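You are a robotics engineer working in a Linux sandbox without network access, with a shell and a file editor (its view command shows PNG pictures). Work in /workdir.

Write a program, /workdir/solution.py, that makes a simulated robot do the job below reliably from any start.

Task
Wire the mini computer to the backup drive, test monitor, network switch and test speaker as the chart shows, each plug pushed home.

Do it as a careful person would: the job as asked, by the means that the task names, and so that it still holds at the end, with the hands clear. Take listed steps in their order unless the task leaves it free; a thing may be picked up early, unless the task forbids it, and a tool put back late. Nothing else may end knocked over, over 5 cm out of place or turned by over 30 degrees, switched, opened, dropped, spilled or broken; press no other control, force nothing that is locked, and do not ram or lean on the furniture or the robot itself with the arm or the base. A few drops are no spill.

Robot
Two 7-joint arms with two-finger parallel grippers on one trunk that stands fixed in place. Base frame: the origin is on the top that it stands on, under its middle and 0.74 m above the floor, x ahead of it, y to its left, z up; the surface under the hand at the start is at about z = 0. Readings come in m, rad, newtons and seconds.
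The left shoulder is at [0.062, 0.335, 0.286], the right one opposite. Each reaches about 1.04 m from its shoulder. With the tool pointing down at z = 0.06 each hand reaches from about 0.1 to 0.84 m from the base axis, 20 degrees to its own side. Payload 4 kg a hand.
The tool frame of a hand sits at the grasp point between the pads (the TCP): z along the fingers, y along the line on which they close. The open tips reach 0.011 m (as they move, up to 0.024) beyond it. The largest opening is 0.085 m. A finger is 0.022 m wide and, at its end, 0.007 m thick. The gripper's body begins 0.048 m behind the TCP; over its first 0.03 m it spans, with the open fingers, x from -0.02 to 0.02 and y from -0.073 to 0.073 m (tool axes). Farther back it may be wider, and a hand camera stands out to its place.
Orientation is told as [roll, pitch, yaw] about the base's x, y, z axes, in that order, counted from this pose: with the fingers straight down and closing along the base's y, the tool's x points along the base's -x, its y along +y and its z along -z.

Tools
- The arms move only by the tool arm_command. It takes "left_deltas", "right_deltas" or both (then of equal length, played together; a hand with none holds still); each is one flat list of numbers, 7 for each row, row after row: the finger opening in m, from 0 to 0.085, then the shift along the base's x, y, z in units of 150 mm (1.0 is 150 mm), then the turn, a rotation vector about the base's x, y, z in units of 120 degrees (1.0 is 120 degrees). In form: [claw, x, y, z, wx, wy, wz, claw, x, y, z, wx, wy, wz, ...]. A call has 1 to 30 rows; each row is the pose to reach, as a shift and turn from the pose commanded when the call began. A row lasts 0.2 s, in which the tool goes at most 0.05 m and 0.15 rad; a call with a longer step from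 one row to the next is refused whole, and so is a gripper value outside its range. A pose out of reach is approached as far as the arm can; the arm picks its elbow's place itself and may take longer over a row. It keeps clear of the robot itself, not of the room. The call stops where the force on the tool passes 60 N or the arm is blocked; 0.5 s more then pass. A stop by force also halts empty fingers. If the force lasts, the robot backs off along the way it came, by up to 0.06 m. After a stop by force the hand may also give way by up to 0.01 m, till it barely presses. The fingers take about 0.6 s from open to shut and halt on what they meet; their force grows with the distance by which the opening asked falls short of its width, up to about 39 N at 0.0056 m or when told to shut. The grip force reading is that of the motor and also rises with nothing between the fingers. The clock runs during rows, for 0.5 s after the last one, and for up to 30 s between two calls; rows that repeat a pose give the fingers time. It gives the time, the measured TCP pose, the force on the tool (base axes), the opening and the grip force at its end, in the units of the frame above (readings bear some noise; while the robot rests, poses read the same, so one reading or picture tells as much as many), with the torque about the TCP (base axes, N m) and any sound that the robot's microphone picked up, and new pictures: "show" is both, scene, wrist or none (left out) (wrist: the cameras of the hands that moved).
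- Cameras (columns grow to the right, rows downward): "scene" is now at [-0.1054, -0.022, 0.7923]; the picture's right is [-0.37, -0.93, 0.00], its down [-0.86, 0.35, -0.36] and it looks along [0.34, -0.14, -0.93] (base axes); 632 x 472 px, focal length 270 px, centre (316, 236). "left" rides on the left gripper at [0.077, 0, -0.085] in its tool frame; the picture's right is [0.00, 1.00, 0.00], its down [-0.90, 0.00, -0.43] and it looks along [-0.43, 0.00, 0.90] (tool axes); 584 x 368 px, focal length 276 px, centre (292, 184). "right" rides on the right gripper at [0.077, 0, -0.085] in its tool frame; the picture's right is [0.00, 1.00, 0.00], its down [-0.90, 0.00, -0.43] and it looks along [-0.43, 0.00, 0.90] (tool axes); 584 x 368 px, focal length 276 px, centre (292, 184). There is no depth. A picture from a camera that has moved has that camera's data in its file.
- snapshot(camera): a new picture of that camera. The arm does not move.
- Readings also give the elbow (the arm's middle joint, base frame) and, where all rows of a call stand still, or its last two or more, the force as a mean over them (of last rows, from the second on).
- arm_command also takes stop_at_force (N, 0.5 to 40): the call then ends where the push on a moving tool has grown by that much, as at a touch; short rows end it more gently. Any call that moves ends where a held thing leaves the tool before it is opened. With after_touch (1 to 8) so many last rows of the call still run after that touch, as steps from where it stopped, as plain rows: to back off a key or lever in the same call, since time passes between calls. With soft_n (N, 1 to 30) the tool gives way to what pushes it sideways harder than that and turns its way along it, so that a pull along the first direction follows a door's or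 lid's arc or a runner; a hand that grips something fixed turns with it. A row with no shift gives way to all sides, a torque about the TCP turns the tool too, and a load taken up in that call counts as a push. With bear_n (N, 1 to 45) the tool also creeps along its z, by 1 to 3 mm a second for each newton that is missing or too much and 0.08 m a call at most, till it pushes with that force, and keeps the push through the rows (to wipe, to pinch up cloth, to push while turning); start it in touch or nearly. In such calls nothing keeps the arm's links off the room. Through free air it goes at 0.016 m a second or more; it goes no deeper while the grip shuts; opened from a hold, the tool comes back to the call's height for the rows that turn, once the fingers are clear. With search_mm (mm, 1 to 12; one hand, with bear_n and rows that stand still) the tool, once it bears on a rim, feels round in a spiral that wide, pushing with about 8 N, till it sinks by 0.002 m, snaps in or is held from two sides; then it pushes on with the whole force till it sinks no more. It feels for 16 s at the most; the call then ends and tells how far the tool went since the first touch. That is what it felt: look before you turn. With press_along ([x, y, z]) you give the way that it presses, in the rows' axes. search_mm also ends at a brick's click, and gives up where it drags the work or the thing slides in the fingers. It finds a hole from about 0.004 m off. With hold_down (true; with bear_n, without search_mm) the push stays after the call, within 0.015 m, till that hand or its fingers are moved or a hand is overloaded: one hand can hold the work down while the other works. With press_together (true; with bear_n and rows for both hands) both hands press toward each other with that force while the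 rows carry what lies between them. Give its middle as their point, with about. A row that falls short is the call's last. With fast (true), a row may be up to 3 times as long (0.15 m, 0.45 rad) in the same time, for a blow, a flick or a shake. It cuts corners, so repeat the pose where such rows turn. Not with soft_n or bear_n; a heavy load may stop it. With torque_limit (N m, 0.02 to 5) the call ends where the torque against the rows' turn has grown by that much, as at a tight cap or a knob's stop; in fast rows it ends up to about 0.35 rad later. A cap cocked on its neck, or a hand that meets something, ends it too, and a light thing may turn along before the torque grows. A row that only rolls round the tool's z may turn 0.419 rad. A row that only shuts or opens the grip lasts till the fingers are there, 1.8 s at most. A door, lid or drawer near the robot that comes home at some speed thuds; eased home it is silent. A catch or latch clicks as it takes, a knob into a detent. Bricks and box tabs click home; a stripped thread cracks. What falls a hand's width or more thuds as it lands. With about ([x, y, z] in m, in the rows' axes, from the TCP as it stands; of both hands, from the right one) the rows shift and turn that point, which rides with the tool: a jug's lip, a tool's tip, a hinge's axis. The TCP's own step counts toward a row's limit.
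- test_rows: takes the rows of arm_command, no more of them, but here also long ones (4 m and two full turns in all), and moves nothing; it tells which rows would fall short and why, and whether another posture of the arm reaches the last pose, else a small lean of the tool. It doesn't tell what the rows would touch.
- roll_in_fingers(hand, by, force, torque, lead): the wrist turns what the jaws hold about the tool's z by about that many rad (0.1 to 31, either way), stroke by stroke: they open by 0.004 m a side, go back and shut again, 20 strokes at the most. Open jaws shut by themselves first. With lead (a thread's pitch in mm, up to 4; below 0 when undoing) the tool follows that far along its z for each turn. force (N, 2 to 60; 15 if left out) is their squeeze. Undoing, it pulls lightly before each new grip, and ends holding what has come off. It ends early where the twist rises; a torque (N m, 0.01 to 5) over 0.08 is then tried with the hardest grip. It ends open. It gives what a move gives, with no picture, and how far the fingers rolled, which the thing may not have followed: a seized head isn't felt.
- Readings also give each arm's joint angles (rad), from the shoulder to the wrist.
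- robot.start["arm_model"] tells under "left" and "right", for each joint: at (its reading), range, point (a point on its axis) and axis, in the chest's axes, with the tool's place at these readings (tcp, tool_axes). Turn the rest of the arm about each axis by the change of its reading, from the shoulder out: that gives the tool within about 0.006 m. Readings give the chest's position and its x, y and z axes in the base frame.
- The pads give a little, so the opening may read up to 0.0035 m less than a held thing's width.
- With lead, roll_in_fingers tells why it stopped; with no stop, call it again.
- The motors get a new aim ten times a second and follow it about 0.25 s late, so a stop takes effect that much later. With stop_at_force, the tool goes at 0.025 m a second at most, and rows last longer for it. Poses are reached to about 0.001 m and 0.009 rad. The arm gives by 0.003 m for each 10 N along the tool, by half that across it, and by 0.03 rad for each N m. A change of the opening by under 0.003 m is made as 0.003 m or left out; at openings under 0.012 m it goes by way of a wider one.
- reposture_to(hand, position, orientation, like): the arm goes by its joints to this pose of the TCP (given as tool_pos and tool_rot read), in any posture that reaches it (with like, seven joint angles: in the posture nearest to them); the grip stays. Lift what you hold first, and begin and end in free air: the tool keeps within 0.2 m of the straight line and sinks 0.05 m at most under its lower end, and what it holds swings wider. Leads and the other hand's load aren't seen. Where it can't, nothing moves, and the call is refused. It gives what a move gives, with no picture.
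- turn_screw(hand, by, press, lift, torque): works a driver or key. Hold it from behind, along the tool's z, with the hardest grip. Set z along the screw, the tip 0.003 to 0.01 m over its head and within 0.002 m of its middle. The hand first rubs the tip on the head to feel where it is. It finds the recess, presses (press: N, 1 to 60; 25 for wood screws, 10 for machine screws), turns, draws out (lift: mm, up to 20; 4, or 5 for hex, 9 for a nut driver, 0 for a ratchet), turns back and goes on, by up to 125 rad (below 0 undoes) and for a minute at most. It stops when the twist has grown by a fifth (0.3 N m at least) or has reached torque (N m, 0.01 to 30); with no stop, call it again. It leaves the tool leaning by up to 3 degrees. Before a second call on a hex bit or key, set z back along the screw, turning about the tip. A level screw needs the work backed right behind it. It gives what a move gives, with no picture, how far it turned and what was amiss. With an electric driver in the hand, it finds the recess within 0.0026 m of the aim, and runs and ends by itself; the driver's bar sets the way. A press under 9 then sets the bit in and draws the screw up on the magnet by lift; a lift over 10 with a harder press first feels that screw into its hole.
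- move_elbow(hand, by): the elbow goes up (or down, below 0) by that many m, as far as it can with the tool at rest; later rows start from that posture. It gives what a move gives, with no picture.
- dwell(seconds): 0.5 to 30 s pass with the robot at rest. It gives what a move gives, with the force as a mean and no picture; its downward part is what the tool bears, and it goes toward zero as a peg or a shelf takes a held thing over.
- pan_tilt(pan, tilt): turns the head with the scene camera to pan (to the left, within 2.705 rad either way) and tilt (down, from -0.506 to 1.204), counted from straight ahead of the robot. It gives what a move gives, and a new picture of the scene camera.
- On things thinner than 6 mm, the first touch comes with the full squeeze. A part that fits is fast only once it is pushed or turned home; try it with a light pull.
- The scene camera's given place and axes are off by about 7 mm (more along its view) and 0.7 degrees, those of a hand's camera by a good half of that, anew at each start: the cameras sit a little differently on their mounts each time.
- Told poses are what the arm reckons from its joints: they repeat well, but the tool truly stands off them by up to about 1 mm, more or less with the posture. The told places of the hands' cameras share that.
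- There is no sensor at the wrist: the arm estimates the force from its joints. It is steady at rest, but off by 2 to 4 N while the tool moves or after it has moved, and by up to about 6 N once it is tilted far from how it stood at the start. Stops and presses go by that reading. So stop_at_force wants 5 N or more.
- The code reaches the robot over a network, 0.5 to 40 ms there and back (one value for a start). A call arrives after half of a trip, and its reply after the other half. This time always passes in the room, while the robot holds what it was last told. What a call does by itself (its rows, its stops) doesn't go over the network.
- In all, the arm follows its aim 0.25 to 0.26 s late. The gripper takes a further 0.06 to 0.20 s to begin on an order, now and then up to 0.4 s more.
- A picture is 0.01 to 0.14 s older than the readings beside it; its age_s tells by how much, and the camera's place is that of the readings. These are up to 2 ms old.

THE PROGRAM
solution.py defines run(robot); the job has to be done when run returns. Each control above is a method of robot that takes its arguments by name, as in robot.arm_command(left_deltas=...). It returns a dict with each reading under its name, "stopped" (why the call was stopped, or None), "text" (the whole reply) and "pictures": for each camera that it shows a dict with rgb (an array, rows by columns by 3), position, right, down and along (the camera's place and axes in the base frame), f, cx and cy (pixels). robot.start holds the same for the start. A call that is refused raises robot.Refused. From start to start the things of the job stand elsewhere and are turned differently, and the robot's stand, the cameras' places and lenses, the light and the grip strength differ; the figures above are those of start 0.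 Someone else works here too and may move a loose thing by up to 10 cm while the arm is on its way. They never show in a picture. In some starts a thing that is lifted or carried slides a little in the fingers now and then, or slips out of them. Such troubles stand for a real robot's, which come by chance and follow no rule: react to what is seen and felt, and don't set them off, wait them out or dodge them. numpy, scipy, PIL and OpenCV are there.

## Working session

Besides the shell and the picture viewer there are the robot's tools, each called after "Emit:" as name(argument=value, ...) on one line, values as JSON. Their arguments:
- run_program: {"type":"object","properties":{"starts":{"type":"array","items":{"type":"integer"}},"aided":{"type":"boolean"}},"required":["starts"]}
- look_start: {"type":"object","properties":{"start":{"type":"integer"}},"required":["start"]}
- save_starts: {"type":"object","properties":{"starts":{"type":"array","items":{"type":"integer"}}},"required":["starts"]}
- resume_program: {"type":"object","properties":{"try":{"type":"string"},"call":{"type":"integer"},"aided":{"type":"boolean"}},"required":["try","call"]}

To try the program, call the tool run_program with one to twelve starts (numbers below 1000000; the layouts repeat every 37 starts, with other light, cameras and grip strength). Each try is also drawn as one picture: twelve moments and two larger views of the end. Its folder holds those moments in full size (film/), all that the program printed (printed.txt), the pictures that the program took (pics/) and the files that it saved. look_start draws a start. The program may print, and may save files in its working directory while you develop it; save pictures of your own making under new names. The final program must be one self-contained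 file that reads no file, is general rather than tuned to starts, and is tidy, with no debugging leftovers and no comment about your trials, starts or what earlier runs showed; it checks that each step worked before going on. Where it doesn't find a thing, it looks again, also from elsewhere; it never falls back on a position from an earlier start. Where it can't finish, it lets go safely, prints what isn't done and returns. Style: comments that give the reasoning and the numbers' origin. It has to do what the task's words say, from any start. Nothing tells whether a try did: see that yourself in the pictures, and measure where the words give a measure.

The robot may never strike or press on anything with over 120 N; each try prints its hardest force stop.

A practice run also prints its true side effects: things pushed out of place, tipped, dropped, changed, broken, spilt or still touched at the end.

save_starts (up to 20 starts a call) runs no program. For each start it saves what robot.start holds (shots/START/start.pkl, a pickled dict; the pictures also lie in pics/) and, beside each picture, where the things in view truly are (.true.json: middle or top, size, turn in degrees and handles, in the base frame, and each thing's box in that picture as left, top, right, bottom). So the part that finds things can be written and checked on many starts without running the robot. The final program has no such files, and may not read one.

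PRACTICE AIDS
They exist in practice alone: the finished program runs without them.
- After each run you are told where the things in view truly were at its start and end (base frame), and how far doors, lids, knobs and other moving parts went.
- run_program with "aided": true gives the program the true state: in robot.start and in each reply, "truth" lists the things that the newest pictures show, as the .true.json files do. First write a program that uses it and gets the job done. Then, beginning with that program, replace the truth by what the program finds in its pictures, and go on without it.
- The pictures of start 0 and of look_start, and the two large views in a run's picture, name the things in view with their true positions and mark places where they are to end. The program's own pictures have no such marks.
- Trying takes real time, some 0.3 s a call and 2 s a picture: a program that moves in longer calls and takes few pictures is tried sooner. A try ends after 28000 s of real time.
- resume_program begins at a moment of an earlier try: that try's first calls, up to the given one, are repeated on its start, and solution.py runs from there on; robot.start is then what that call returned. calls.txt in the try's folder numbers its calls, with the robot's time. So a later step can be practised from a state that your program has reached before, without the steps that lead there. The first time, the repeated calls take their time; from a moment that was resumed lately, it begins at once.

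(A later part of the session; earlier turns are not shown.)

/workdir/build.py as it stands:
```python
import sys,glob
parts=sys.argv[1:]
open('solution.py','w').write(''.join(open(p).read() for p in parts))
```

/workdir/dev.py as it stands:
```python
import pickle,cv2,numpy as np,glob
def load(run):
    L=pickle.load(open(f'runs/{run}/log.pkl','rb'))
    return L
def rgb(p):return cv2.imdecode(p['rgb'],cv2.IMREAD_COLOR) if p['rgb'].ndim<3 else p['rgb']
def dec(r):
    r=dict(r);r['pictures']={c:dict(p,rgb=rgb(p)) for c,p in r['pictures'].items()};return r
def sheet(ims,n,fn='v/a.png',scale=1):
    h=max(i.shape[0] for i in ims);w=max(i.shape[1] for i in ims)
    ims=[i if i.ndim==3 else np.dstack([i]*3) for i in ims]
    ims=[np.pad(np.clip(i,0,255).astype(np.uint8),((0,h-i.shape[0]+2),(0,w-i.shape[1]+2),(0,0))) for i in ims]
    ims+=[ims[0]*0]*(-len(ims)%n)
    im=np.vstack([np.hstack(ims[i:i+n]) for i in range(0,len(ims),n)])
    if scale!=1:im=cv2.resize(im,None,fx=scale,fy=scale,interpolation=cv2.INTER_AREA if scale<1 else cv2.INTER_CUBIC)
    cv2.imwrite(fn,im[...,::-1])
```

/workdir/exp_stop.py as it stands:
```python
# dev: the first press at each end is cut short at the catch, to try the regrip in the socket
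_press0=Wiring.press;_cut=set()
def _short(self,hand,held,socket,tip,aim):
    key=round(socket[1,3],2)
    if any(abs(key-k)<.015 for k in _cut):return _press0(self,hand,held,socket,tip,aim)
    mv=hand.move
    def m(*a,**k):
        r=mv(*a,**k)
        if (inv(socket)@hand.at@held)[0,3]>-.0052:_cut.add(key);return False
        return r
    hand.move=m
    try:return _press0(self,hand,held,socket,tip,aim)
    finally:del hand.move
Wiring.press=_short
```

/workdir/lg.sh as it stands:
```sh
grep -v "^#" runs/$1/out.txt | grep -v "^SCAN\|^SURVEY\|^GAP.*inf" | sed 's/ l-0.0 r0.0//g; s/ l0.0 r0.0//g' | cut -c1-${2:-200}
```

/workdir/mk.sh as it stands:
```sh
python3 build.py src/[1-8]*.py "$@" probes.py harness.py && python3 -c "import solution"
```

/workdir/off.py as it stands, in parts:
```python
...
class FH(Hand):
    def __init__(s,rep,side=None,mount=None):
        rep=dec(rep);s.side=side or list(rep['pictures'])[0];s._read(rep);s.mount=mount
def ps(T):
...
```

```bash
cd /workdir; cat src/86_run.py >> src/84_work.py && rm src/86_run.py; sh lg.sh 015_start17 | grep -v "^HELD\|^CARRIED\|^SHIFT" | cut -c1-170; echo; sh lg.sh 015_start14 | grep -v "^HELD\|^CARRIED\|^SHIFT" | cut -c1-190
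```

```text
DEV {'drive': '(383 76 y-4)', 'monitor': '(401 234 y0)', 'computer': '(400 -101 y-0)', 'switch': '(388 -317 y8)', 'speaker': '(389 -452 y-5)'}
CHART ['USB 2', 'USB', 'VIDEO', 'VIDEO', 'LAN', '3', 'OUT', 'IN']
PLAN ('computer', 'USB 2') left ((5, 0.02, 0.001, 0.007), '(278 -34 y-10)', '(399.3 -39.4 36.0 | y0.1)', 0) cpu 25
PRESS [0.  0.7] NO peak 14 [-4.2 -0.3  0.1] [-14.   1.   1.] -9.3:1 -8.3:3 -7.7:5 -7.1:6 -7.0:11 -5.7:11 -5.7:13 -4.2:14
GAP ('computer', 'USB 2') 3.50 true (-3.7 0.8 0.0 | y-0.1)
PLAN ('computer', 'USB 2') left ((5, 0.02, -0.003, 0.007), '(396 -40 y0)', '(399.2 -39.8 36.0 | y0.1)', 0) cpu 27
PRESS [0 0] SNAP peak 23 [0.1 0.3 0.1] [-23.   1.   3.] -3.4:3 -3.4:6 -3.4:9 -3.4:12 -3.3:15 -3.3:17 -3.3:20 -0.8:19 0.1:23
PLAN ('drive', 'USB') left ((5, 0.02, 0.001, 0.007), '(318 103 y35)', '(400.1 72.4 36.0 | y-0.1)', 0) cpu 29
PRESS [0.  0.7] NO peak 16 [-4.5  0.3 -0.1] [-16.  -1.   3.] -9.1:1 -8.1:3 -7.3:6 -6.7:7 -6.2:10 -6.0:12 -5.9:15 -4.5:16
GAP ('drive', 'USB') 4.75 true (-5.3 0.2 0.0 | y-0.2)
PLAN ('drive', 'USB') left ((5, 0.02, -0.003, 0.007), '(395 73 y0)', '(399.8 72.8 36.0 | y0.2)', 0) cpu 30
PRESS [0 0] SNAP peak 27 [-0.3  0.3 -0.1] [-27.  -0.   2.] -4.8:3 -4.8:8 -4.8:8 -4.7:13 -4.7:15 -4.7:18 -4.7:21 -4.7:24 -4.6:27 -0.4:23 -0.3:27
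PLAN ('computer', 'VIDEO') left ((10, 0.024, 0.001, 0.0035), '(247 -159 y-2)', '(325.0 -119.6 6.0 | y-0.0)', 0) ((5, 0.02, 0.001, 0.007), '(325 -120 y0)', '(399.3 -79.6 3
PRESS [0.  0.7] NO peak 15 [-4.7  0.  -0.1] [-15.   2.   1.] -8.7:0 -8.3:4 -7.4:6 -7.0:7 -6.7:10 -6.7:12 -5.4:13 -4.7:15
GAP ('computer', 'VIDEO') 4.00 true (-5.0 0.2 -0.0 | y-0.1)
PLAN ('computer', 'VIDEO') left ((5, 0.02, -0.003, 0.007), '(396 -79 y0)', '(399.5 -79.2 36.0 | y0.1)', 0) cpu 37
PRESS [0 0] SNAP peak 22 [ 1.2 -0.6  0.1] [-22.   2.   1.] -4.1:3 -4.1:6 -4.1:8 -4.0:11 -4.0:13 -3.9:16 -3.1:17 -3.1:19 -3.1:22 1.2:18 1.2:22
PLAN ('monitor', 'VIDEO') right ((15, 0.02, 0.001, 0.007), '(260 154 y-4)', '(400.4 234.6 36.0 | y-0.2)', 0) cpu 39
PRESS [0.  0.7] NO peak 19 [-4.4  0.2 -0. ] [-19.  -2.   3.] -9.2:3 -8.6:5 -7.7:7 -7.4:10 -7.3:11 -7.0:12 -6.9:13 -5.7:15 -5.3:16 -4.4:19
GAP ('monitor', 'VIDEO') 3.00 true (-5.1 0.5 0.0 | y0.2)
PLAN ('monitor', 'VIDEO') left ((10, 0.02, -0.003, 0.007), '(398 235 y-0)', '(400.6 234.5 36.0 | y-0.2)', 0) cpu 40
PRESS [0 0] SNAP peak 19 [ 0.8  0.2 -0.3] [-19.  -0.   0.] -3.0:3 -3.0:7 -3.0:10 -2.9:12 -2.9:14 -2.9:18 0.8:15 0.8:19
PLAN ('computer', 'LAN') left ((10, 0.015, 0.001, 0.007), '(347 -207 y-5)', '(350.0 -229.5 6.5 | y-0.0)', 0) ((5, 0.02, 0.001, 0.007), '(350 -230 y0)', '(399.8 -189.5 36.
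PRESS [0.  0.7] NO peak 9 [-5.1 -0.   0.2] [-9. -1. -0.] -12.6:0 -10.8:2 -10.4:3 -10.1:4 -8.4:4 -6.9:4 -6.3:6 -6.1:8 -5.1:9
GAP ('computer', 'LAN') 3.50 true (-5.6 0.6 0.0 | y-0.2)
PLAN ('computer', 'LAN') left ((5, 0.02, -0.003, 0.007), '(397 -190 y0)', '(400.1 -189.6 36.0 | y0.2)', 0) cpu 45
PRESS [0 0] SNAP peak 22 [1.2 0.1 0. ] [-22.   2.   3.] -3.4:3 -3.5:6 -3.4:7 -3.4:9 -3.3:11 -3.3:15 -3.2:17 -0.4:16 1.2:16 1.2:22
PLAN ('switch', '3') left ((10, 0.015, 0.001, 0.007), '(339 -345 y-20)', '(350.0 -320.1 6.5 | y-0.0)', 0) ((10, 0.02, 0.001, 0.007), '(350 -320 y0)', '(399.5 -320.1 36.0 
PRESS [0.  0.7] NO peak 16 [-4.3 -0.2  0.9] [-16.   1.   1.] -12.7:1 -10.8:2 -10.1:4 -9.8:5 -8.4:6 -6.6:8 -6.6:10 -6.5:12 -5.5:14 -5.5:15 -4.3:16
GAP ('switch', '3') 1.50 true (-4.4 -0.5 0.0 | y-0.1)
PLAN ('switch', '3') left ((15, 0.02, -0.003, 0.007), '(398 -319 y0)', '(399.9 -319.5 36.0 | y0.1)', 0) cpu 50
PRESS [0 0] SNAP peak 18 [ 1.6 -0.4  0.1] [-18.   1.   1.] -1.4:3 -1.5:5 -1.5:8 -1.4:10 -1.3:12 -1.3:11 -1.2:13 -0.1:14 1.6:15 1.6:18
PLAN ('computer', 'OUT') left ((5, 0.02, 0.001, 0.007), '(335 -158 y3)', '(399.6 -119.3 36.0 | y0.2)', 0) cpu 52
PRESS [0.  0.7] NO peak 8 [-4.6 -0.6  0.2] [-8.  1.  2.] -13.6:-0 -11.8:1 -10.5:1 -9.4:3 -7.2:4 -6.4:4 -5.3:6 -4.6:8
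GAP ('computer', 'OUT') 3.75 true (-5.9 0.5 0.0 | y1.0)
PLAN ('computer', 'OUT') left ((5, 0.02, -0.003, 0.007), '(396 -119 y0)', '(399.9 -119.4 36.0 | y0.0)', 0) cpu 54
PRESS [0 0] SNAP peak 12 [ 1.4 -0.1  0.1] [-12.   0.   2.] -3.8:3 -3.7:6 -3.5:8 -3.1:9 -1.0:9 0.8:9 1.4:12
PLAN ('speaker', 'IN') right ((10, 0.015, 0.001, 0.007), '(349 -495 y-16)', '(350.0 -479.9 5.5 | y30.0)', 0) ((20, 0.02, 0.001, 0.007), '(350 -480 y30)', '(400.5 -459.9 3
PRESS [0.  0.7] NO peak 6 [-3.9  0.3 -2.1] [-6. -0.  1.] -14.3:0 -12.0:1 -11.4:4 -10.5:6 -7.2:6 -5.2:5 -3.9:6
GAP ('speaker', 'IN') 5.50 true (-7.8 0.7 -1.0 | y-0.7)
PLAN ('speaker', 'IN') right ((20, 0.02, -0.003, 0.007), '(395 -460 y-0)', '(400.8 -459.9 36.0 | y-0.3 l-0.0 r15.0)', 0) cpu 58
PRESS [0 0] SNAP peak 22 [0.7 0.2 0.1] [-22.  -0.   5.] -5.5:4 -4.9:7 -4.0:10 -3.6:12 -2.5:12 -1.2:15 0.7:16 0.7:22
GAP ('computer', 'USB 2') 0.25 true (-1.4 0.1 0.0 | y-0.0)
GAP ('computer', 'LAN') -0.25 true (-1.4 0.1 0.0 | y-0.0)
GAP ('computer', 'OUT') -0.50 true (-0.9 0.1 0.0 | y-0.0)
GAP ('computer', 'VIDEO') -0.25 true (-1.4 0.1 0.0 | y-0.0)
GAP ('drive', 'USB') 0.25 true (-2.0 -0.0 0.0 | y-0.0)
GAP ('monitor', 'VIDEO') -0.75 true (-1.7 0.1 0.0 | y-0.1)
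GAP ('switch', '3') -1.25 true (-0.9 -0.3 0.0 | y-0.0)
GAP ('speaker', 'IN') -1.25 true (-2.6 0.5 0.0 | y-0.2)
cpu 61

DEV {'drive': '(398 181 y0)', 'monitor': '(398 333 y1)', 'computer': '(395 -4 y-2)', 'switch': '(376 -219 y-2)', 'speaker': '(396 -356 y2)'}
CHART ['USB 2', 'USB', 'VIDEO', 'VIDEO', 'LAN', '3', 'OUT', 'IN']
PLAN ('computer', 'USB 2') left ((5, 0.02, 0.001, 0.007), '(356 -24 y32)', '(398.6 56.2 36.0 | y0.1)', 0) cpu 25
PRESS [0.  0.7] NO peak 20 [-7.5 -0.  -0.2] [-20.  -0.   1.] -10.0:3 -10.1:6 -10.0:10 -10.1:13 -7.7:10 -7.7:13 -7.6:16 -7.5:20
PRESS [1.8 0.7] NO peak 20 [-10.3   2.6  -0.1] [-20.  -1.   1.] -10.0:3 -10.0:5 -10.3:8 -10.2:13 -10.3:16 -10.2:17 -10.3:20
PRESS [-1.8  0.7] NO peak 19 [-10.1  -2.2  -0. ] [-19.   0.   2.] -10.0:1 -10.1:5 -10.0:6 -10.1:11 -10.0:13 -10.0:16 -10.1:19
PRESS [0.  3.5] NO peak 22 [-10.1  -0.3   2.8] [-22.  -1.   2.] -9.9:3 -9.9:7 -9.9:10 -10.0:12 -10.1:15 -10.1:18 -10.1:22
PRESS [ 0. -2.] NO peak 18 [-7.4 -0.2 -1.3] [-18.  -2.   2.] -9.7:2 -9.1:5 -8.4:7 -7.5:10 -7.5:13 -7.4:15 -7.4:18
SETBACK the plug did not find its way in
PLAN ('drive', 'USB') left ((5, 0.02, 0.001, 0.007), '(257 87 y59)', '(398.4 182.1 36.0 | y-0.0)', 0) cpu 28
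PRESS [0.  0.7] NO peak 6 [-4.8  0.1 -0.2] [-6. -0.  1.] -9.2:1 -7.3:1 -6.6:2 -5.6:5 -4.8:6
GAP ('drive', 'USB') 5.75 true (-5.2 -0.9 0.0 | y1.0)
PLAN ('drive', 'USB') left ((5, 0.02, -0.003, 0.007), '(393 182 y-0)', '(398.7 182.0 36.0 | y-0.0)', 0) cpu 29
PRESS [0 0] SNAP peak 16 [-0.   0.  -0.1] [-16.  -0.   3.] -5.7:4 -5.7:8 -5.3:10 -5.0:12 -3.9:12 -1.8:12 -0.0:16
PLAN ('computer', 'VIDEO') left ((5, 0.02, 0.001, 0.007), '(346 76 y23)', '(398.6 16.3 36.0 | y0.1)', 0) cpu 31
PRESS [0.  0.7] NO peak 1 [-4.8 -0.1  0.5] [-1.  1. -0.] -9.0:1 -6.9:1 -4.8:1
PLAN ('computer', 'VIDEO') left ((5, 0.02, 0.001, 0.007), '(387 14 y-0)', '(399.0 16.2 36.0 | y0.1)', 0) cpu 37
PRESS [0.  0.7] SNAP peak 33 [ 7.6  0.5 -3. ] [-33.   1.  -2.] -9.0:-0 -7.0:1 -4.7:-0 -3.5:-0 -1.5:2 -0.4:3 0.0:6 0.1:8 0.1:11 0.1:14 0.2:18 0.2:20 0.1:23 0.2:25 0.2:28 2.0:27 4.7:24 5.5:27 
PLAN ('computer', 'LAN') left ((5, 0.02, 0.001, 0.007), '(303 -81 y-16)', '(398.7 -93.6 36.0 | y0.1)', 0) cpu 40
PRESS [0.  0.7] NO peak 10 [-4.1  0.2 -0.2] [-10.  -1.  -2.] -13.1:0 -11.0:-1 -10.6:3 -9.4:4 -7.9:5 -6.1:7 -6.1:10 -5.3:10 -4.1:10
GAP ('computer', 'LAN') 3.25 true (-4.9 -0.5 0.0 | y-0.3)
PLAN ('computer', 'LAN') left ((5, 0.02, -0.003, 0.007), '(396 -94 y0)', '(399.4 -93.5 36.0 | y0.3)', 0) cpu 41
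PRESS [0 0] SNAP peak 19 [ 0.9 -0.  -0.2] [-19.   0.   2.] -3.3:3 -3.3:6 -3.2:9 -3.2:10 -3.2:13 -3.2:16 -3.0:18 -0.2:17 0.9:19
PLAN ('computer', 'OUT') left ((10, 0.015, 0.001, 0.007), '(297 61 y40)', '(350.0 76.7 5.5 | y-0.0)', 0) ((5, 0.02, 0.001, 0.007), '(350 77 y0)', '(398.7 -23.3 36.0 | y0.2)', 0) cpu 45
PRESS [0.  0.7] NO peak 10 [-5.  -0.2  0.1] [-10.   1.   2.] -13.8:-0 -11.5:0 -10.1:1 -9.2:4 -8.1:5 -5.6:5 -5.4:8 -5.0:10
GAP ('computer', 'OUT') 5.50 true (-5.7 -0.8 0.0 | y-0.2)
PLAN ('computer', 'OUT') left ((5, 0.02, -0.003, 0.007), '(393 -23 y0)', '(398.7 -23.2 36.0 | y0.2)', 0) cpu 47
PRESS [0 0] SNAP peak 16 [ 0.8 -0.2  0.1] [-16.  -0.   1.] -5.5:3 -5.3:7 -4.9:8 -4.2:11 -3.7:12 -3.5:14 0.8:11 0.8:16
PLAN ('computer', 'USB 2') right ((10, 0.024, 0.0052, 0.0035), '(341 7 y-59)', '(350.0 56.5 5.5 | y-0.0)', 0) ((5, 0.02, 0.001, 0.007), '(350 56 y0)', '(398.2 56.5 36.0 | y0.3)', 0) cpu 56
SETBACK the right arm was stopped on its way
PLAN ('computer', 'USB 2') right ((0, 0.015, 0.001, 0.007), '(353 44 y-27)', '(325.0 35.7 5.5 | y-0.0)', 0) ((5, 0.02, 0.001, 0.007), '(325 36 y0)', '(398.7 55.7 36.0 | y0.4)', 0) cpu 58
SETBACK the fingers did not shut on the plug alone
PLAN ('monitor', 'VIDEO') right ((15, 0.02, 0.001, 0.007), '(331 346 y23)', '(398.8 333.9 36.0 | y0.3)', 0) cpu 60
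PRESS [0.  0.7] NO peak 16 [-4.4  0.3 -0.1] [-16.  -2.   2.] -8.6:0 -7.6:1 -7.1:4 -6.5:6 -6.5:9 -6.0:10 -6.0:12 -5.7:13 -5.6:15 -4.4:16
GAP ('monitor', 'VIDEO') 3.50 true (-5.9 0.9 0.0 | y-0.2)
PLAN ('monitor', 'VIDEO') left ((5, 0.02, -0.003, 0.007), '(396 334 y0)', '(399.4 334.1 36.0 | y0.2)', 0) cpu 62
PRESS [0 0] SNAP peak 19 [ 1.4  0.6 -0. ] [-19.   1.   0.] -3.5:4 -3.5:8 -3.5:10 -3.5:12 -3.4:16 -2.6:18 0.3:15 1.4:19
PLAN ('switch', '3') left ((10, 0.015, 0.001, 0.007), '(279 -247 y-44)', '(350.0 -238.1 6.5 | y-0.0)', 0) ((5, 0.02, 0.001, 0.007), '(350 -238 y0)', '(398.7 -238.1 36.0 | y-0.0)', 0) cpu 64
PRESS [0.  0.7] NO peak 4 [-5.1 -0.5 -0.2] [-4. -1.  0.] -12.4:1 -10.6:-0 -10.2:1 -9.0:3 -7.6:3 -5.6:4 -5.1:4
GAP ('switch', '3') 4.25 true (-5.6 -1.3 0.0 | y-0.9)
PLAN ('switch', '3') left ((5, 0.02, -0.003, 0.007), '(395 -238 y-0)', '(399.1 -237.9 36.0 | y-0.1)', 0) cpu 65
PRESS [0 0] SNAP peak 15 [ 1.8 -0.4 -0.1] [-15.   2.   1.] -4.2:3 -4.2:5 -4.2:7 -3.6:9 -2.8:9 -2.7:13 -1.5:12 0.4:12 1.8:15
PLAN ('speaker', 'IN') left ((10, 0.015, 0.001, 0.007), '(316 -338 y-8)', '(325.0 -335.4 5.5 | y-0.0)', 0) ((20, 0.02, 0.001, 0.007), '(325 -335 y0)', '(399.0 -355.4 36.0 | y0.9)', 0) cpu 67
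PRESS [0.  0.7] NO peak 10 [-4.6 -0.2 -0. ] [-10.   2.   1.] -14.0:0 -11.5:1 -11.0:2 -9.6:4 -9.1:5 -6.9:5 -6.1:5 -5.7:9 -5.2:10 -4.6:10
GAP ('speaker', 'IN') 3.00 true (-4.6 -0.4 -0.0 | y-1.0)
PLAN ('speaker', 'IN') left ((20, 0.02, -0.003, 0.007), '(396 -356 y1)', '(398.6 -355.5 36.0 | y1.0 l-0.0 r-15.0)', 0) cpu 68
PRESS [0 0] SNAP peak 17 [2.7 0.3 0.2] [-17.   3.   3.] -3.0:3 -3.0:5 -3.0:7 -3.0:9 -3.0:11 -2.7:12 -2.3:13 -2.2:15 -1.4:17 2.6:14 2.7:17
GAP ('computer', 'VIDEO') -0.25 true (-0.1 -0.7 0.0 | y-0.2)
GAP ('computer', 'LAN') -0.50 true (-0.6 -0.7 0.0 | y-0.2)
GAP ('computer', 'OUT') -0.25 true (0.2 -0.7 0.0 | y-0.2)
GAP ('drive', 'USB') 0.00 true (-0.3 0.0 0.0 | y-0.0)
GAP ('monitor', 'VIDEO') -1.75 true (-0.7 0.9 0.0 | y-0.3)
GAP ('switch', '3') -1.50 true (0.5 -0.7 0.0 | y-0.0)
GAP ('speaker', 'IN') -2.00 true (0.5 -0.7 0.0 | y0.2)
PLAN ('computer', 'USB 2') left ((20, 0.006, 0.001, 0.0035), '(353 42 y-27)', '(350.0 96.7 5.5 | y-0.0)', 0) ((5, 0.02, 0.001, 0.007), '(350 97 y0)', '(398.7 56.7 36.0 | y0.1)', 0) cpu 78
SETBACK the fingers did not shut on the plug alone
PLAN ('computer', 'USB 2') left ((10, 0.015, 0.001, 0.007), '(352 40 y-28)', '(325.0 76.7 5.5 | y-0.0)', 0) ((5, 0.02, 0.001, 0.007), '(325 77 y0)', '(398.3 56.7 36.0 | y0.2)', 0) cpu 87
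PRESS [0.  0.7] NO peak 5 [-4.8 -0.4  0.3] [-5.  0.  1.] -8.7:0 -6.6:-0 -6.0:2 -4.8:5
GAP ('computer', 'USB 2') 8.75 true (-6.9 -0.2 -3.0 | y-2.2)
PLAN ('computer', 'USB 2') left ((5, 0.02, -0.003, 0.007), '(390 57 y0)', '(398.4 56.9 36.0 | y0.2)', 0) cpu 89
PRESS [0 0] NO peak 47 [ 8.4 -0.   1. ] [ 0.  1. -1.] -8.6:3 -7.6:5 -7.1:8 -7.1:10 -7.1:14 -7.1:16 -7.0:20 -6.9:23 -6.9:26 -6.9:27 -6.8:30 -6.9:34 -6.7:38 -6.7:39 -6.6:43 0.5:33 0.8:35 1.6:3
GAP ('computer', 'VIDEO') 0.00 true (-0.1 -0.9 0.0 | y-1.3)
GAP ('computer', 'LAN') -0.25 true (-0.7 -0.7 0.0 | y-0.3)
GAP ('computer', 'OUT') -0.25 true (0.2 -0.8 0.0 | y-0.3)
GAP ('drive', 'USB') 0.00 true (-0.6 0.3 0.0 | y0.1)
GAP ('monitor', 'VIDEO') -1.00 true (-0.4 0.6 0.0 | y-0.2)
GAP ('switch', '3') -1.50 true (0.8 -0.8 0.0 | y0.1)
GAP ('speaker', 'IN') -2.00 true (0.2 -0.7 0.0 | y0.4)
GAP ('computer', 'USB 2') 3.00 true (-0.9 -0.6 -1.0 | y-0.3)
PLAN ('computer', 'USB 2') left ((5, 0.02, -0.003, 0.007), '(395 57 y0)', '(398.4 56.6 36.0 | y0.3)', 0) cpu 93
PRESS [0 0] SNAP peak 12 [-2.9  0.2  0.1] [-12.   0.   4.] -3.0:4 -3.0:7 -2.9:12
GAP ('computer', 'VIDEO') 0.25 true (-0.4 -0.8 0.0 | y-1.2)
GAP ('computer', 'USB 2') 3.25 true (-1.3 -0.6 -1.0 | y-0.2)
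GAP ('computer', 'LAN') -0.50 true (-0.8 -0.6 0.0 | y-0.2)
GAP ('computer', 'OUT') -0.25 true (-0.1 -0.6 0.0 | y-0.2)
GAP ('drive', 'USB') 0.25 true (-0.2 -0.0 0.0 | y-0.1)
GAP ('monitor', 'VIDEO') -1.50 true (-0.6 0.8 0.0 | y-0.2)
GAP ('switch', '3') -1.50 true (0.7 -0.7 0.0 | y-0.2)
GAP ('speaker', 'IN') -2.00 true (-0.2 -0.5 0.0 | y0.1)
cpu 95
```

```bash
cd /workdir && cat > t17.py <<'E'
from off import *
import sys
run=sys.argv[1];want=list(map(int,sys.argv[2:]))
ims=[]
for n,name,kw,r in load(run):
    if r['pictures'] and n in want:
        im=rgb(list(r['pictures'].values())[0])[::-1,::-1].copy();cv2.putText(im,'#%d'%n,(5,20),0,.7,(0,255,255),2);ims.append(im)
sheet(ims,2 if len(ims)<5 else 3,scale=1.3 if len(ims)<5 else 1)
E
awk '/PLAN \(.computer., .USB 2/{c++} c>=2 && c<=4' runs/015_start14/out.txt | grep -B1 -A0 "SETBACK\|stopped" | sed 's/q \[.*ey[-0-9.]*//' | cut -c1-170 | head -20;  grep -n "PIC\|PLAN ('computer', 'USB 2\|GAP ('computer', 'USB 2\|SETBACK" runs/015_start14/out.txt | grep -B1 -A1 "USB 2" | cut -c1-70 | tail -42; grep -B6 "SNAP peak 33" runs/015_start14/out.txt | cut -c1-100;  grep "^HELD\|^CARRIED\|^SHIFT" runs/015_start14/out.txt | head -20
```

```text
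#370 arm r t705 (321.8 56.5 100.5 | y-0.1 l10.4 r-0.1) F [ 1.1 -0.3 -0.2] o17.2  
#371 arm r t708 (321.9 56.4 37.8 | y-0.2 l10.6 r-0.2) F [-0.7 -0.4  0.5] o16.8   stopped in row 7 (right hand): the force on the tool changed by as much as was asked; the
#372 arm r t710 (321.9 56.4 37.7 | y-0.2 l10.1 r-0.1) F [-0.8 -0.5 -0.2] o20.8  
#373 arm r t712 (326.0 59.3 34.4 | y0.2 l6.7 r0.0) F [ 1.3 -1.3  1.5] o20.8  PIC stopped in row 5 (right hand): the force on the tool changed by as much as was asked; the
SETBACK the right arm was stopped on its way
--
#389 arm r t743 (340.1 49.8 25.1 | y-26.3 l-0.1 r0.0) F [ 1.6 -0.9  1. ] o28.0  
SETBACK the fingers did not shut on the plug alone
--
#398 arm r t764 (369.4 333.9 35.3 | y-0.1 l28.9 r-0.2) F [ 2.4 -0.7 -0.8] o0.0  
#399 arm r t767 (378.6 336.0 35.8 | y-0.1 l26.6 r-0.7) F [-0.6 -0.3 -1.2] o0.0   stopped in row 12 (right hand): the force on the tool changed by as much as was asked; th
--
#461 arm l t932 (351.9 -219.3 40.4 | y0.0 l14.9 r0.2) F [-0.3  1.  -0.8] o0.0  
#462 arm l t936 (383.0 -223.2 40.5 | y-0.7 l12.3 r0.7) F [-0.1  0.8 -2.6] o0.0   stopped in row 17 (left hand): the force on the tool changed by as much as was asked; the
--
#525 arm l t1057 (369.4 -351.7 37.8 | y0.1 l22.1 r-15.3) F [ 0.1  0.3 -1.6] o0.0  
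#526 arm l t1059 (379.7 -352.2 39.0 | y0.2 l21.7 r-15.2) F [-0.3  0.8 -2.2] o0.0   stopped in row 12 (left hand): the force on the tool changed by as much as was asked; t
--
#623 arm l t1271 (342.1 47.5 25.7 | y-28.1 l20.1 r0.2) F [0.9 0.4 0.3] o28.0  
SETBACK the fingers did not shut on the plug alone
60:#52 arm l t151 (357.2 -4.2 120.2 | y0.2 l14.9 r0.3) F [-0.8  0.4 -1
--
72:#63 arm l t174 (346.0 -33.5 164.2 | y-0.0 l-15.0 r0.0) F [-0.1  1.6
74:PLAN ('computer', 'USB 2') left ((5, 0.02, 0.001, 0.007), '(356 -24
78:#67 arm l t187 (337.3 -35.3 85.6 | y32.0 l4.9 r0.0) F [-1.3 -0.8 -1
--
438:#357 arm l t659 (333.3 -5.4 130.4 | y0.2 l19.9 r0.0) F [-1.2 -0.4 
440:GAP ('computer', 'USB 2') inf true (-56.9 -47.1 -30.0 | y-58.3 l-0
444:#361 arm l t667 (336.1 7.7 163.8 | y-0.0 l-14.8 r0.1) F [-0.5  0.2
446:PLAN ('computer', 'USB 2') right ((10, 0.024, 0.0052, 0.0035), '(3
451:#366 arm r t694 (326.8 31.3 90.1 | y-59.4 l10.1 r-0.2) F [-0.2  0.
--
464:#377 arm r t719 (333.3 -5.7 130.9 | y0.4 l19.9 r-0.1) F [ 1.1  0.2
466:GAP ('computer', 'USB 2') inf true (-45.3 -9.8 -27.0 | y-25.4 l-0.
470:#381 arm r t726 (336.5 20.1 163.6 | y-0.1 l-15.1 r0.0) F [-0.6 -0.
472:PLAN ('computer', 'USB 2') right ((0, 0.015, 0.001, 0.007), '(353 
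476:#385 arm r t736 (339.9 50.8 85.5 | y-27.3 l-0.1 r-0.1) F [1.5 0.7 
--
761:#611 arm l t1241 (333.1 -5.5 131.0 | y0.4 l20.1 r0.0) F [ 0.4  0.3
763:GAP ('computer', 'USB 2') inf true (-46.3 -13.2 -27.0 | y-26.1 l-0
767:#615 arm l t1249 (343.0 50.4 163.0 | y0.1 l-15.1 r-0.1) F [-0.1  1
769:PLAN ('computer', 'USB 2') left ((20, 0.006, 0.001, 0.0035), '(353
773:#619 arm l t1264 (341.1 47.8 85.6 | y-27.2 l20.1 r0.3) F [-1.   0.
--
782:#627 arm l t1280 (333.4 -5.2 131.1 | y0.2 l20.0 r0.2) F [ 0.2  0.9
784:GAP ('computer', 'USB 2') inf true (-47.0 -15.3 -27.0 | y-27.2 l-0
788:#631 arm l t1287 (343.0 49.0 163.9 | y0.2 l-15.1 r0.0) F [ 0.   0.
790:PLAN ('computer', 'USB 2') left ((10, 0.015, 0.001, 0.007), '(352 
794:#635 arm l t1305 (336.1 48.1 85.2 | y-28.7 l10.1 r0.2) F [ 1.7  0.
--
820:#655 arm l t1350 (333.2 -5.6 130.3 | y0.1 l20.0 r-0.1) F [-1.1  0.
822:GAP ('computer', 'USB 2') 8.75 true (-6.9 -0.2 -3.0 | y-2.2 l-0.0 
823:PLAN ('computer', 'USB 2') left ((5, 0.02, -0.003, 0.007), '(390 5
827:#659 arm l t1359 (368.2 56.8 111.1 | y0.4 l5.1 r0.1) F [ 0.8  0.4 
--
902:#720 arm l t1468 (333.6 -5.4 130.7 | y0.2 l20.1 r0.0) F [-0.3  0.6
904:GAP ('computer', 'USB 2') 3.00 true (-0.9 -0.6 -1.0 | y-0.3 l-0.0 
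905:PLAN ('computer', 'USB 2') left ((5, 0.02, -0.003, 0.007), '(395 5
909:#724 arm l t1477 (374.4 56.9 112.3 | y0.5 l4.8 r-0.1) F [ 0.8 -0.6
923:#736 arm l t1494 (333.7 -5.9 131.3 | y0.5 l20.0 r0.0) F [ 0.5  0.3
926:GAP ('computer', 'USB 2') 3.25 true (-1.3 -0.6 -1.0 | y-0.2 l-0.0 
932:#740 arm l t1503 (334.2 181.5 130.5 | y-0.1 l19.9 r0.0) F [-0.4  0
#245 arm l t473 (371.9 15.9 55.8 | y0.6 l4.9 r0.0) F [-27.6  -2.7  -5.1] o20.8 q [0.8 0.6 0.  1.9 0.
#246 arm l t473 (374.4 16.2 53.7 | y0.3 l5.4 r0.0) F [-25.3  -1.1  -6.6] o20.8 q [0.8 0.6 0.  1.9 0.
#247 arm l t474 (375.3 16.4 53.9 | y0.4 l5.1 r0.0) F [-28.5   1.4  -2. ] o20.8 q [0.8 0.6 0.  1.9 0.
#248 arm l t475 (375.4 16.3 53.9 | y0.4 l4.9 r0.1) F [-31.7   0.5  -1.7] o20.8 q [0.8 0.6 0.  1.9 0.
#249 arm l t476 (376.1 16.1 53.8 | y0.3 l4.6 r0.1) F [-33.2  -0.4  -1.3] o20.8 q [0.8 0.6 0.  1.9 0.
#250 arm l t476 (377.6 16.4 52.7 | y0.3 l4.6 r0.2) F [-33.9   0.3  -4.3] o20.8 q [0.8 0.6 0.  1.9 0.
PRESS [0.  0.7] SNAP peak 33 [ 7.6  0.5 -3. ] [-33.   1.  -2.] -9.0:-0 -7.0:1 -4.7:-0 -3.5:-0 -1.5:2
HELD (-0.1 0.0 -0.5 | y-0.0 l0.1 r0.0) true (0.5 -0.8 0.5 | y-0.5 l0.0 r-0.1)
CARRIED true (0.2 -0.7 -0.8 | y0.0 l-0.2 r0.1)
SHIFT -1.2
HELD (0.0 0.0 -0.3 | y-0.0 l0.0 r0.0) true (-0.1 0.1 0.5 | y-0.2 l0.0 r0.0)
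CARRIED true (1.1 -0.2 0.3 | y0.1 l0.1 r0.1)
SHIFT 0.5
HELD (-0.7 0.0 -0.5 | y-0.0 l-0.2 r0.0) true (0.5 -0.3 0.0 | y-1.0 l0.0 r-0.1)
HELD (0.1 0.0 -0.3 | y-0.0 l0.1 r0.0) true (-2.7 0.0 3.0 | y0.6 l0.0 r-0.0)
CARRIED true (-2.6 -0.4 2.9 | y-0.1 l-0.1 r-0.1)
SHIFT 2.3
HELD (-0.3 0.0 -0.0 | y-0.0 l-0.1 r0.0) true (0.8 -0.7 2.0 | y0.4 l0.0 r0.1)
CARRIED true (1.5 -0.0 2.3 | y-0.1 l0.0 r0.0)
SHIFT 6.5
HELD (-0.0 0.0 -0.0 | y-0.0 l0.2 r0.0) true (0.5 -0.4 0.5 | y0.4 l0.0 r-0.0)
CARRIED true (0.8 -0.2 0.1 | y0.1 l0.1 r-0.2)
SHIFT 0.0
HELD (-0.1 0.0 0.1 | y-0.0 l0.1 r0.0) true (-1.7 -0.6 0.0 | y-0.5 l0.0 r-0.1)
HELD (-0.1 0.0 0.0 | y-0.0 l-0.1 r0.0) true (2.8 -0.7 0.5 | y-0.5 l-0.0 r-0.0)
SHIFT 3.3
HELD (0.4 0.0 0.2 | y-0.0 l-0.1 r0.0) true (-0.2 -0.3 0.5 | y0.0 l-0.0 r0.1)
```

```bash
cd /workdir && ls && wc -l src/*.py && cat mk.sh && cat lg.sh && cat build.py
```

```text
ba1.py
ba2.py
ba3.py
base.py
build.py
dev.py
dims.py
exp_a.py
exp_b.py
exp_c.py
exp_common.py
exp_stop.py
exp_survey.py
faces.py
fing.py
fing2.py
fing3.py
fingers.pkl
harness.py
kin.py
lg.sh
m.py
m0.pkl
mk.sh
noise.py
off.py
out.txt
pics
probes.py
runs
shots
solution.py
src
src_012
start0
t1.py
t10.py
t11.py
t12.py
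t13.py
t14.py
t15.py
t16.py
t17.py
t2.py
t3.py
t4.py
t5.py
t6.py
t7.py
t8.py
t9.py
util.py
v
   87 src/10_geometry.py
  151 src/20_arm.py
   40 src/30_facts.py
  117 src/40_camera.py
  148 src/45_print.py
  136 src/50_plugs.py
  126 src/60_bench.py
   70 src/70_grip.py
  147 src/80_find.py
  128 src/82_plan.py
  240 src/84_work.py
 1390 total
python3 build.py src/[1-8]*.py "$@" probes.py harness.py && python3 -c "import solution"
grep -v "^#" runs/$1/out.txt | grep -v "^SCAN\|^SURVEY\|^GAP.*inf" | sed 's/ l-0.0 r0.0//g; s/ l0.0 r0.0//g' | cut -c1-${2:-200}
import sys,glob
parts=sys.argv[1:]
open('solution.py','w').write(''.join(open(p).read() for p in parts))
```

```bash
cd /workdir && cat src/84_work.py
```

```text
# ------------------------------------------------------------------ the work
FIRM_PUSH = 50          # N: a plug takes 45 at most, and a call is stopped at 60
HOME = 0.0016           # a plug that is home seems to stand out by 1 mm at most, one before its catch by 2 or more
# Aims at a socket, left and up: its mouth forgives 1.3 mm sideways, 1.2 mm too low and 3 mm too high.
AIMS = [(0, 0.0007), (0.0018, 0.0007), (-0.0018, 0.0007), (0, 0.0035), (0, -0.002)]


class Wiring(Planner):
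    """Takes the plugs to their sockets."""

    def __init__(self, robot):
        super().__init__(robot)
        self.backed = {}        # the poses in which devices stood against the rail

    def shove(self, name, sideways):
        """Pushes a device's front with shut fingers, going that far to the left for each step ahead.

        Tells whether it met the rail. Does nothing where no hand has room.
        """
        middle = pose(*self.devices[name][:2, 3], 0.02)     # below the sockets, above the loose leads
        options = []
        for hand, lean, roll in itertools.product(self.hands, (15, 22, 29), (0, -15, 15, -30, 30)):
            tool = pose(lean=lean, roll=roll) @ DOWN @ pose(0.011, 0, -FINGERTIP)
            stops = [middle @ pose(x, x * sideways, z) @ tool for x, z in ((-0.02, 0.08), (-0.02, 0), (-0.007, 0), (0.06, 0))]
            options.append((((lean - 15) / 30) ** 2 + (roll / 20) ** 2, (hand, stops[:3], 0, stops[3:])))
        _, best = cheapest(options, lambda option: self.cost(*option))
        if best is None:
            return True
        hand, stops, _, far = best
        self.bring(hand, stops + far, 0)
        hand.go(*stops[1:], stop_at_force=TOUCH)
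        at_rail = not hand.move(*far, step=0.004, stop_at_force=40)    # the computer slides at about 30 N
        self.devices[name] = pose(*place(hand.at, [-0.011, 0, FINGERTIP])[:2])
        hand.move(pose(-0.02) @ hand.at)
        self.survey(name)
        return at_rail

    def back_up(self, name):
        """Sets a device flat against the rail behind it, which then takes the push of its plugs.

        One that touches with a corner would swing round under a plug and jam it. Its front
        has to go sideways by its depth times the skew, in the 24 mm that build up the push.
        """
        at_rail = False
        for _ in range(4):
            skew = np.radians(heading(self.devices[name]))
            if at_rail and abs(skew) < 0.025:
                break
            at_rail = self.shove(name, at_rail * 0.12 * skew / 0.024)
        self.backed[name] = self.devices[name]

    def grasp(self, grip, plug):
        """Lowers the open fingers round a plug and shuts them; gives its pose in the tool frame."""
        hand = grip.hand
        hand.go(plug @ grip.tool, step=0.01, rest=1, stop_at_force=TOUCH)
        hand.move(opening=0, rest=4)
        if abs(hand.opening - LEADS[grip.colour].width) > 0.0015:
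            raise Setback("the fingers did not shut on the plug alone")
        # Shutting, the pads bring the plug into line; lengthwise, in height and in pitch it stays put.
        offset = grip.tool @ inv(hand.at) @ plug
        return inv(grip.tool) @ pose(offset[0, 3], 0, offset[2, 3], lean=pitch(offset))

    def pick(self, legs):
        """Takes hold of the plug at the start of its legs, after a last look from just above."""
        grip, plug = legs[0].grip, legs[0].start
        view = self.bring(grip.hand, tool_stops(legs), grip.opening)
        if not on_socket(plug):
            self.hide_devices(view)
            share = colour_maps(view)[grip.colour]
            plug, match = max((fit_lying(view, share, grip.colour, plug @ pose(x)) for x in (0, -0.004, 0.004)),
                              key=lambda fit: fit[1])
            if match < 0.42 or distance(plug, legs[0].start) > 0.012:
                raise Setback("the plug is no longer where it was")
        grip.hand.go(pose(z=0.03) @ plug @ grip.tool, stop_at_force=TOUCH)
        return self.grasp(grip, plug)

    def carry(self, leg, held):
        """Takes a held plug to just before its socket, or down on to the table."""
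        hand = leg.grip.hand
        way = [frame @ inv(held) for frame in leg._replace(start=hand.at @ held).way[1:]]
        hand.go(*way[:-1], step=0.02, rest=2, look=on_socket(leg.target), stop_at_force=TOUCH)
        if not on_socket(leg.target):
            hand.move(pose(z=0.0005) @ way[-1], step=0.01, stop_at_force=8)

    def regrip(self, old, new, spot):
        """Changes the grip on a plug that has been set down, which lets it settle flat.

        Its stiff cable would turn it away, so the pads stay within 2 mm of it.
        """
        hand, colour = new.hand, new.colour
        hand.move(opening=LEADS[colour].width + 0.004, rest=3)
        halfway = new._replace(lean=(old.lean + new.lean) / 2, back=(old.back + new.back) / 2, clearance=0.003)
        hand.go(spot @ halfway.tool, spot @ new.tool, step=0.005, rest=2, look=True, stop_at_force=TOUCH)
        return self.grasp(new, spot @ pose(held_shift(View(hand), colour, inv(hand.at) @ spot)))

    def press(self, hand, held, socket, tip, aim):
        """Pushes a plug straight in till it snaps home or sticks; gives how deep its tip got."""
        goal = np.array([max(-tip - 0.002, (inv(socket) @ hand.at @ held)[0, 3]), *aim, 0, 0, 0])
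        hand.go(socket @ nudge(goal) @ inv(held), rest=1)
        unloaded = hand.force
        while True:
            # The arm gives by 0.6 mm a newton, so each step adds little more than 3 N.
            goal[0] += 0.002
            moved = hand.move(socket @ nudge(goal) @ inv(held))
            plug = inv(socket) @ hand.at @ held
            depth, force = tip + plug[0, 3], (hand.force - unloaded) @ socket[:3, :3]
            if "snap" in hand.reply["text"]:    # the catch takes up to 4 mm before the plug bottoms
                hand.move(socket @ pose(0.003) @ nudge(goal) @ inv(held))
                return tip, True
            if not moved or -force[0] > (FIRM_PUSH if depth > 0.002 else 18) or depth > tip + 0.04:
                return depth, False
            # Under load the hand sinks, drifts and tilts, which would jam the plug. So half of the
            # side force is given way to, at 2.3 N a millimetre, and most of the tilt is taken back.
            goal[1:3] += 0.5 * force[1:] / 2300
            goal[3:] -= 0.7 * turn_between(np.eye(4), plug)

    def aim(self, end, leg, held):
        """From just before a socket, measures it and the held plug afresh; gives both poses."""
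        hand, lead, name = leg.grip.hand, LEADS[end.colour], end.device
        view = View(hand)
        held = held @ pose(held_shift(view, end.colour, held))
        if not 0.013 < leg.grip.back + (leg.grip.tool @ held)[0, 3] < 0.029:
            raise Setback("the plug has slid in the fingers")     # they would meet the device, or barely hold
        view = self.without_leads(view)
        view.hide(place(hand.at @ held, box((-BODY - 0.06, lead.tip), (-lead.width / 2, lead.width / 2),
                                            (-lead.height / 2, lead.height / 2))))
        frame, match, _ = search_front(view, name, self.devices[name], 0.004, 0.004, 0,
                                       left=DEVICES[name].sockets[end.label].left, trust=0.03)
        if match < 0.4:
            raise Setback("the socket is no longer where it was")
        return frame @ inv(self.devices[name]) @ leg.target, held

    def insert(self, end, leg, held):
        """Feels for the socket's mouth and pushes the plug in; tells whether it snapped home."""
        hand, tip = leg.grip.hand, LEADS[end.colour].tip
        socket, held = self.aim(end, leg, held)
        for aim in AIMS:
            depth, snapped = self.press(hand, held, socket, tip, aim)
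            if depth > 0.0035:      # pulling at it now would drag a light device along
                return snapped
            hand.move(hand.at)
            hand.move(socket @ pose(-tip - APPROACH) @ inv(held), step=0.004, rest=1)
        raise Setback("the plug did not find its way in")

    def follow(self, end, legs):
        """Takes a plug along its legs; tells whether it snapped home.

        After a setback it is laid back on the table rather than dropped.
        """
        hand, held = legs[0].grip.hand, self.pick(legs)
        if on_socket(legs[0].start):
            return self.press(hand, held, legs[0].target, LEADS[end.colour].tip, (0, 0))[1]
        for before, leg in zip([None, *legs], legs):
            if before:
                held = self.regrip(before.grip, leg.grip, leg.start)
            try:
                self.carry(leg, held)
                if on_socket(leg.target):
                    return self.insert(end, leg, held)
            except Setback:
                if hand.opening > 0.005:
                    self.carry(leg._replace(target=leg.start), held)
                raise
        return False

    def connect(self, end):
        """One try at an end. A plug that stuck half way is gripped anew, in line with its socket, and pushed on."""
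        name, colour = end.device, end.colour
        gap = self.gap(self.survey(name), end)
        if gap < np.inf:
            self.seated.add(end)
            plug = self.socket(end) @ pose(-gap)
        else:
            self.seated.discard(end)
            if name not in self.backed or distance(self.backed[name], self.devices[name]) > 0.002:
                self.back_up(name)
            plug = self.locate(end)
        legs = self.plan(end, plug)
        hand = legs[0].grip.hand
        try:
            snapped = self.follow(end, legs)
        except Setback:
            self.failed[end].append(legs)
            raise
        finally:
            if hand.told_opening == 0:
                hand.move(hand.at, opening=max(LEADS[colour].width, hand.opening) + 0.008, rest=3)
        self.loose[colour] = [frame for frame in self.loose[colour] if frame is not plug]
        if not on_socket(legs[-1].target):
            self.loose[colour].append(legs[-1].target)
            return
        self.seated.add(end)
        if snapped or gap < HOME:   # without a snap, it looked home and has borne a firm push
            self.home.add(end)

    def check(self, name):
        """Looks whether a device's plugs are still home."""
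        view = self.survey(name)
        self.home -= {end for end in self.home if end.device == name and self.gap(view, end) > HOME}

    def attempt(self, step, *arguments):
        """Tells whether a step went through."""
        try:
            step(*arguments)
        except (Setback, self.robot.Refused) as trouble:
            print("Setback:", trouble)
            return False
        return True

    def prepare(self):
        steps = [(self.calibrate, hand) for hand in self.hands[::-1]]
        steps += [(self.find_devices, list(DEVICES)), (self.read_chart,)]
        return all(any(self.attempt(*step) for _ in range(2)) for step in steps)

    def wire(self):
        """Works in rounds: an end that gives trouble waits till the other leads are out of its way."""
        self.attempt(self.sweep, LEADS)
        tries = collections.Counter()
        for allowed in (3, 6, 9):
            while waiting := [end for end in self.ends if end not in self.home and tries[end] < allowed]:
                end = self.next_end(waiting)
                tries[end] += 1
                self.attempt(self.connect, end)
            for name in DEVICES:
                self.attempt(self.check, name)
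            if len(self.home) == len(self.ends):
                return


def run(robot):
    job = Wiring(robot)
    if job.prepare():
        job.wire()
    for hand in job.hands:
        job.attempt(job.park, hand)
    undone = [f"{end.device} {end.label}" for end in job.ends if end not in job.home]
    if undone or not job.ends:
        print("Not done:", ", ".join(undone) or "no lead is plugged in")
    else:
        print("All plugs are home.")
```

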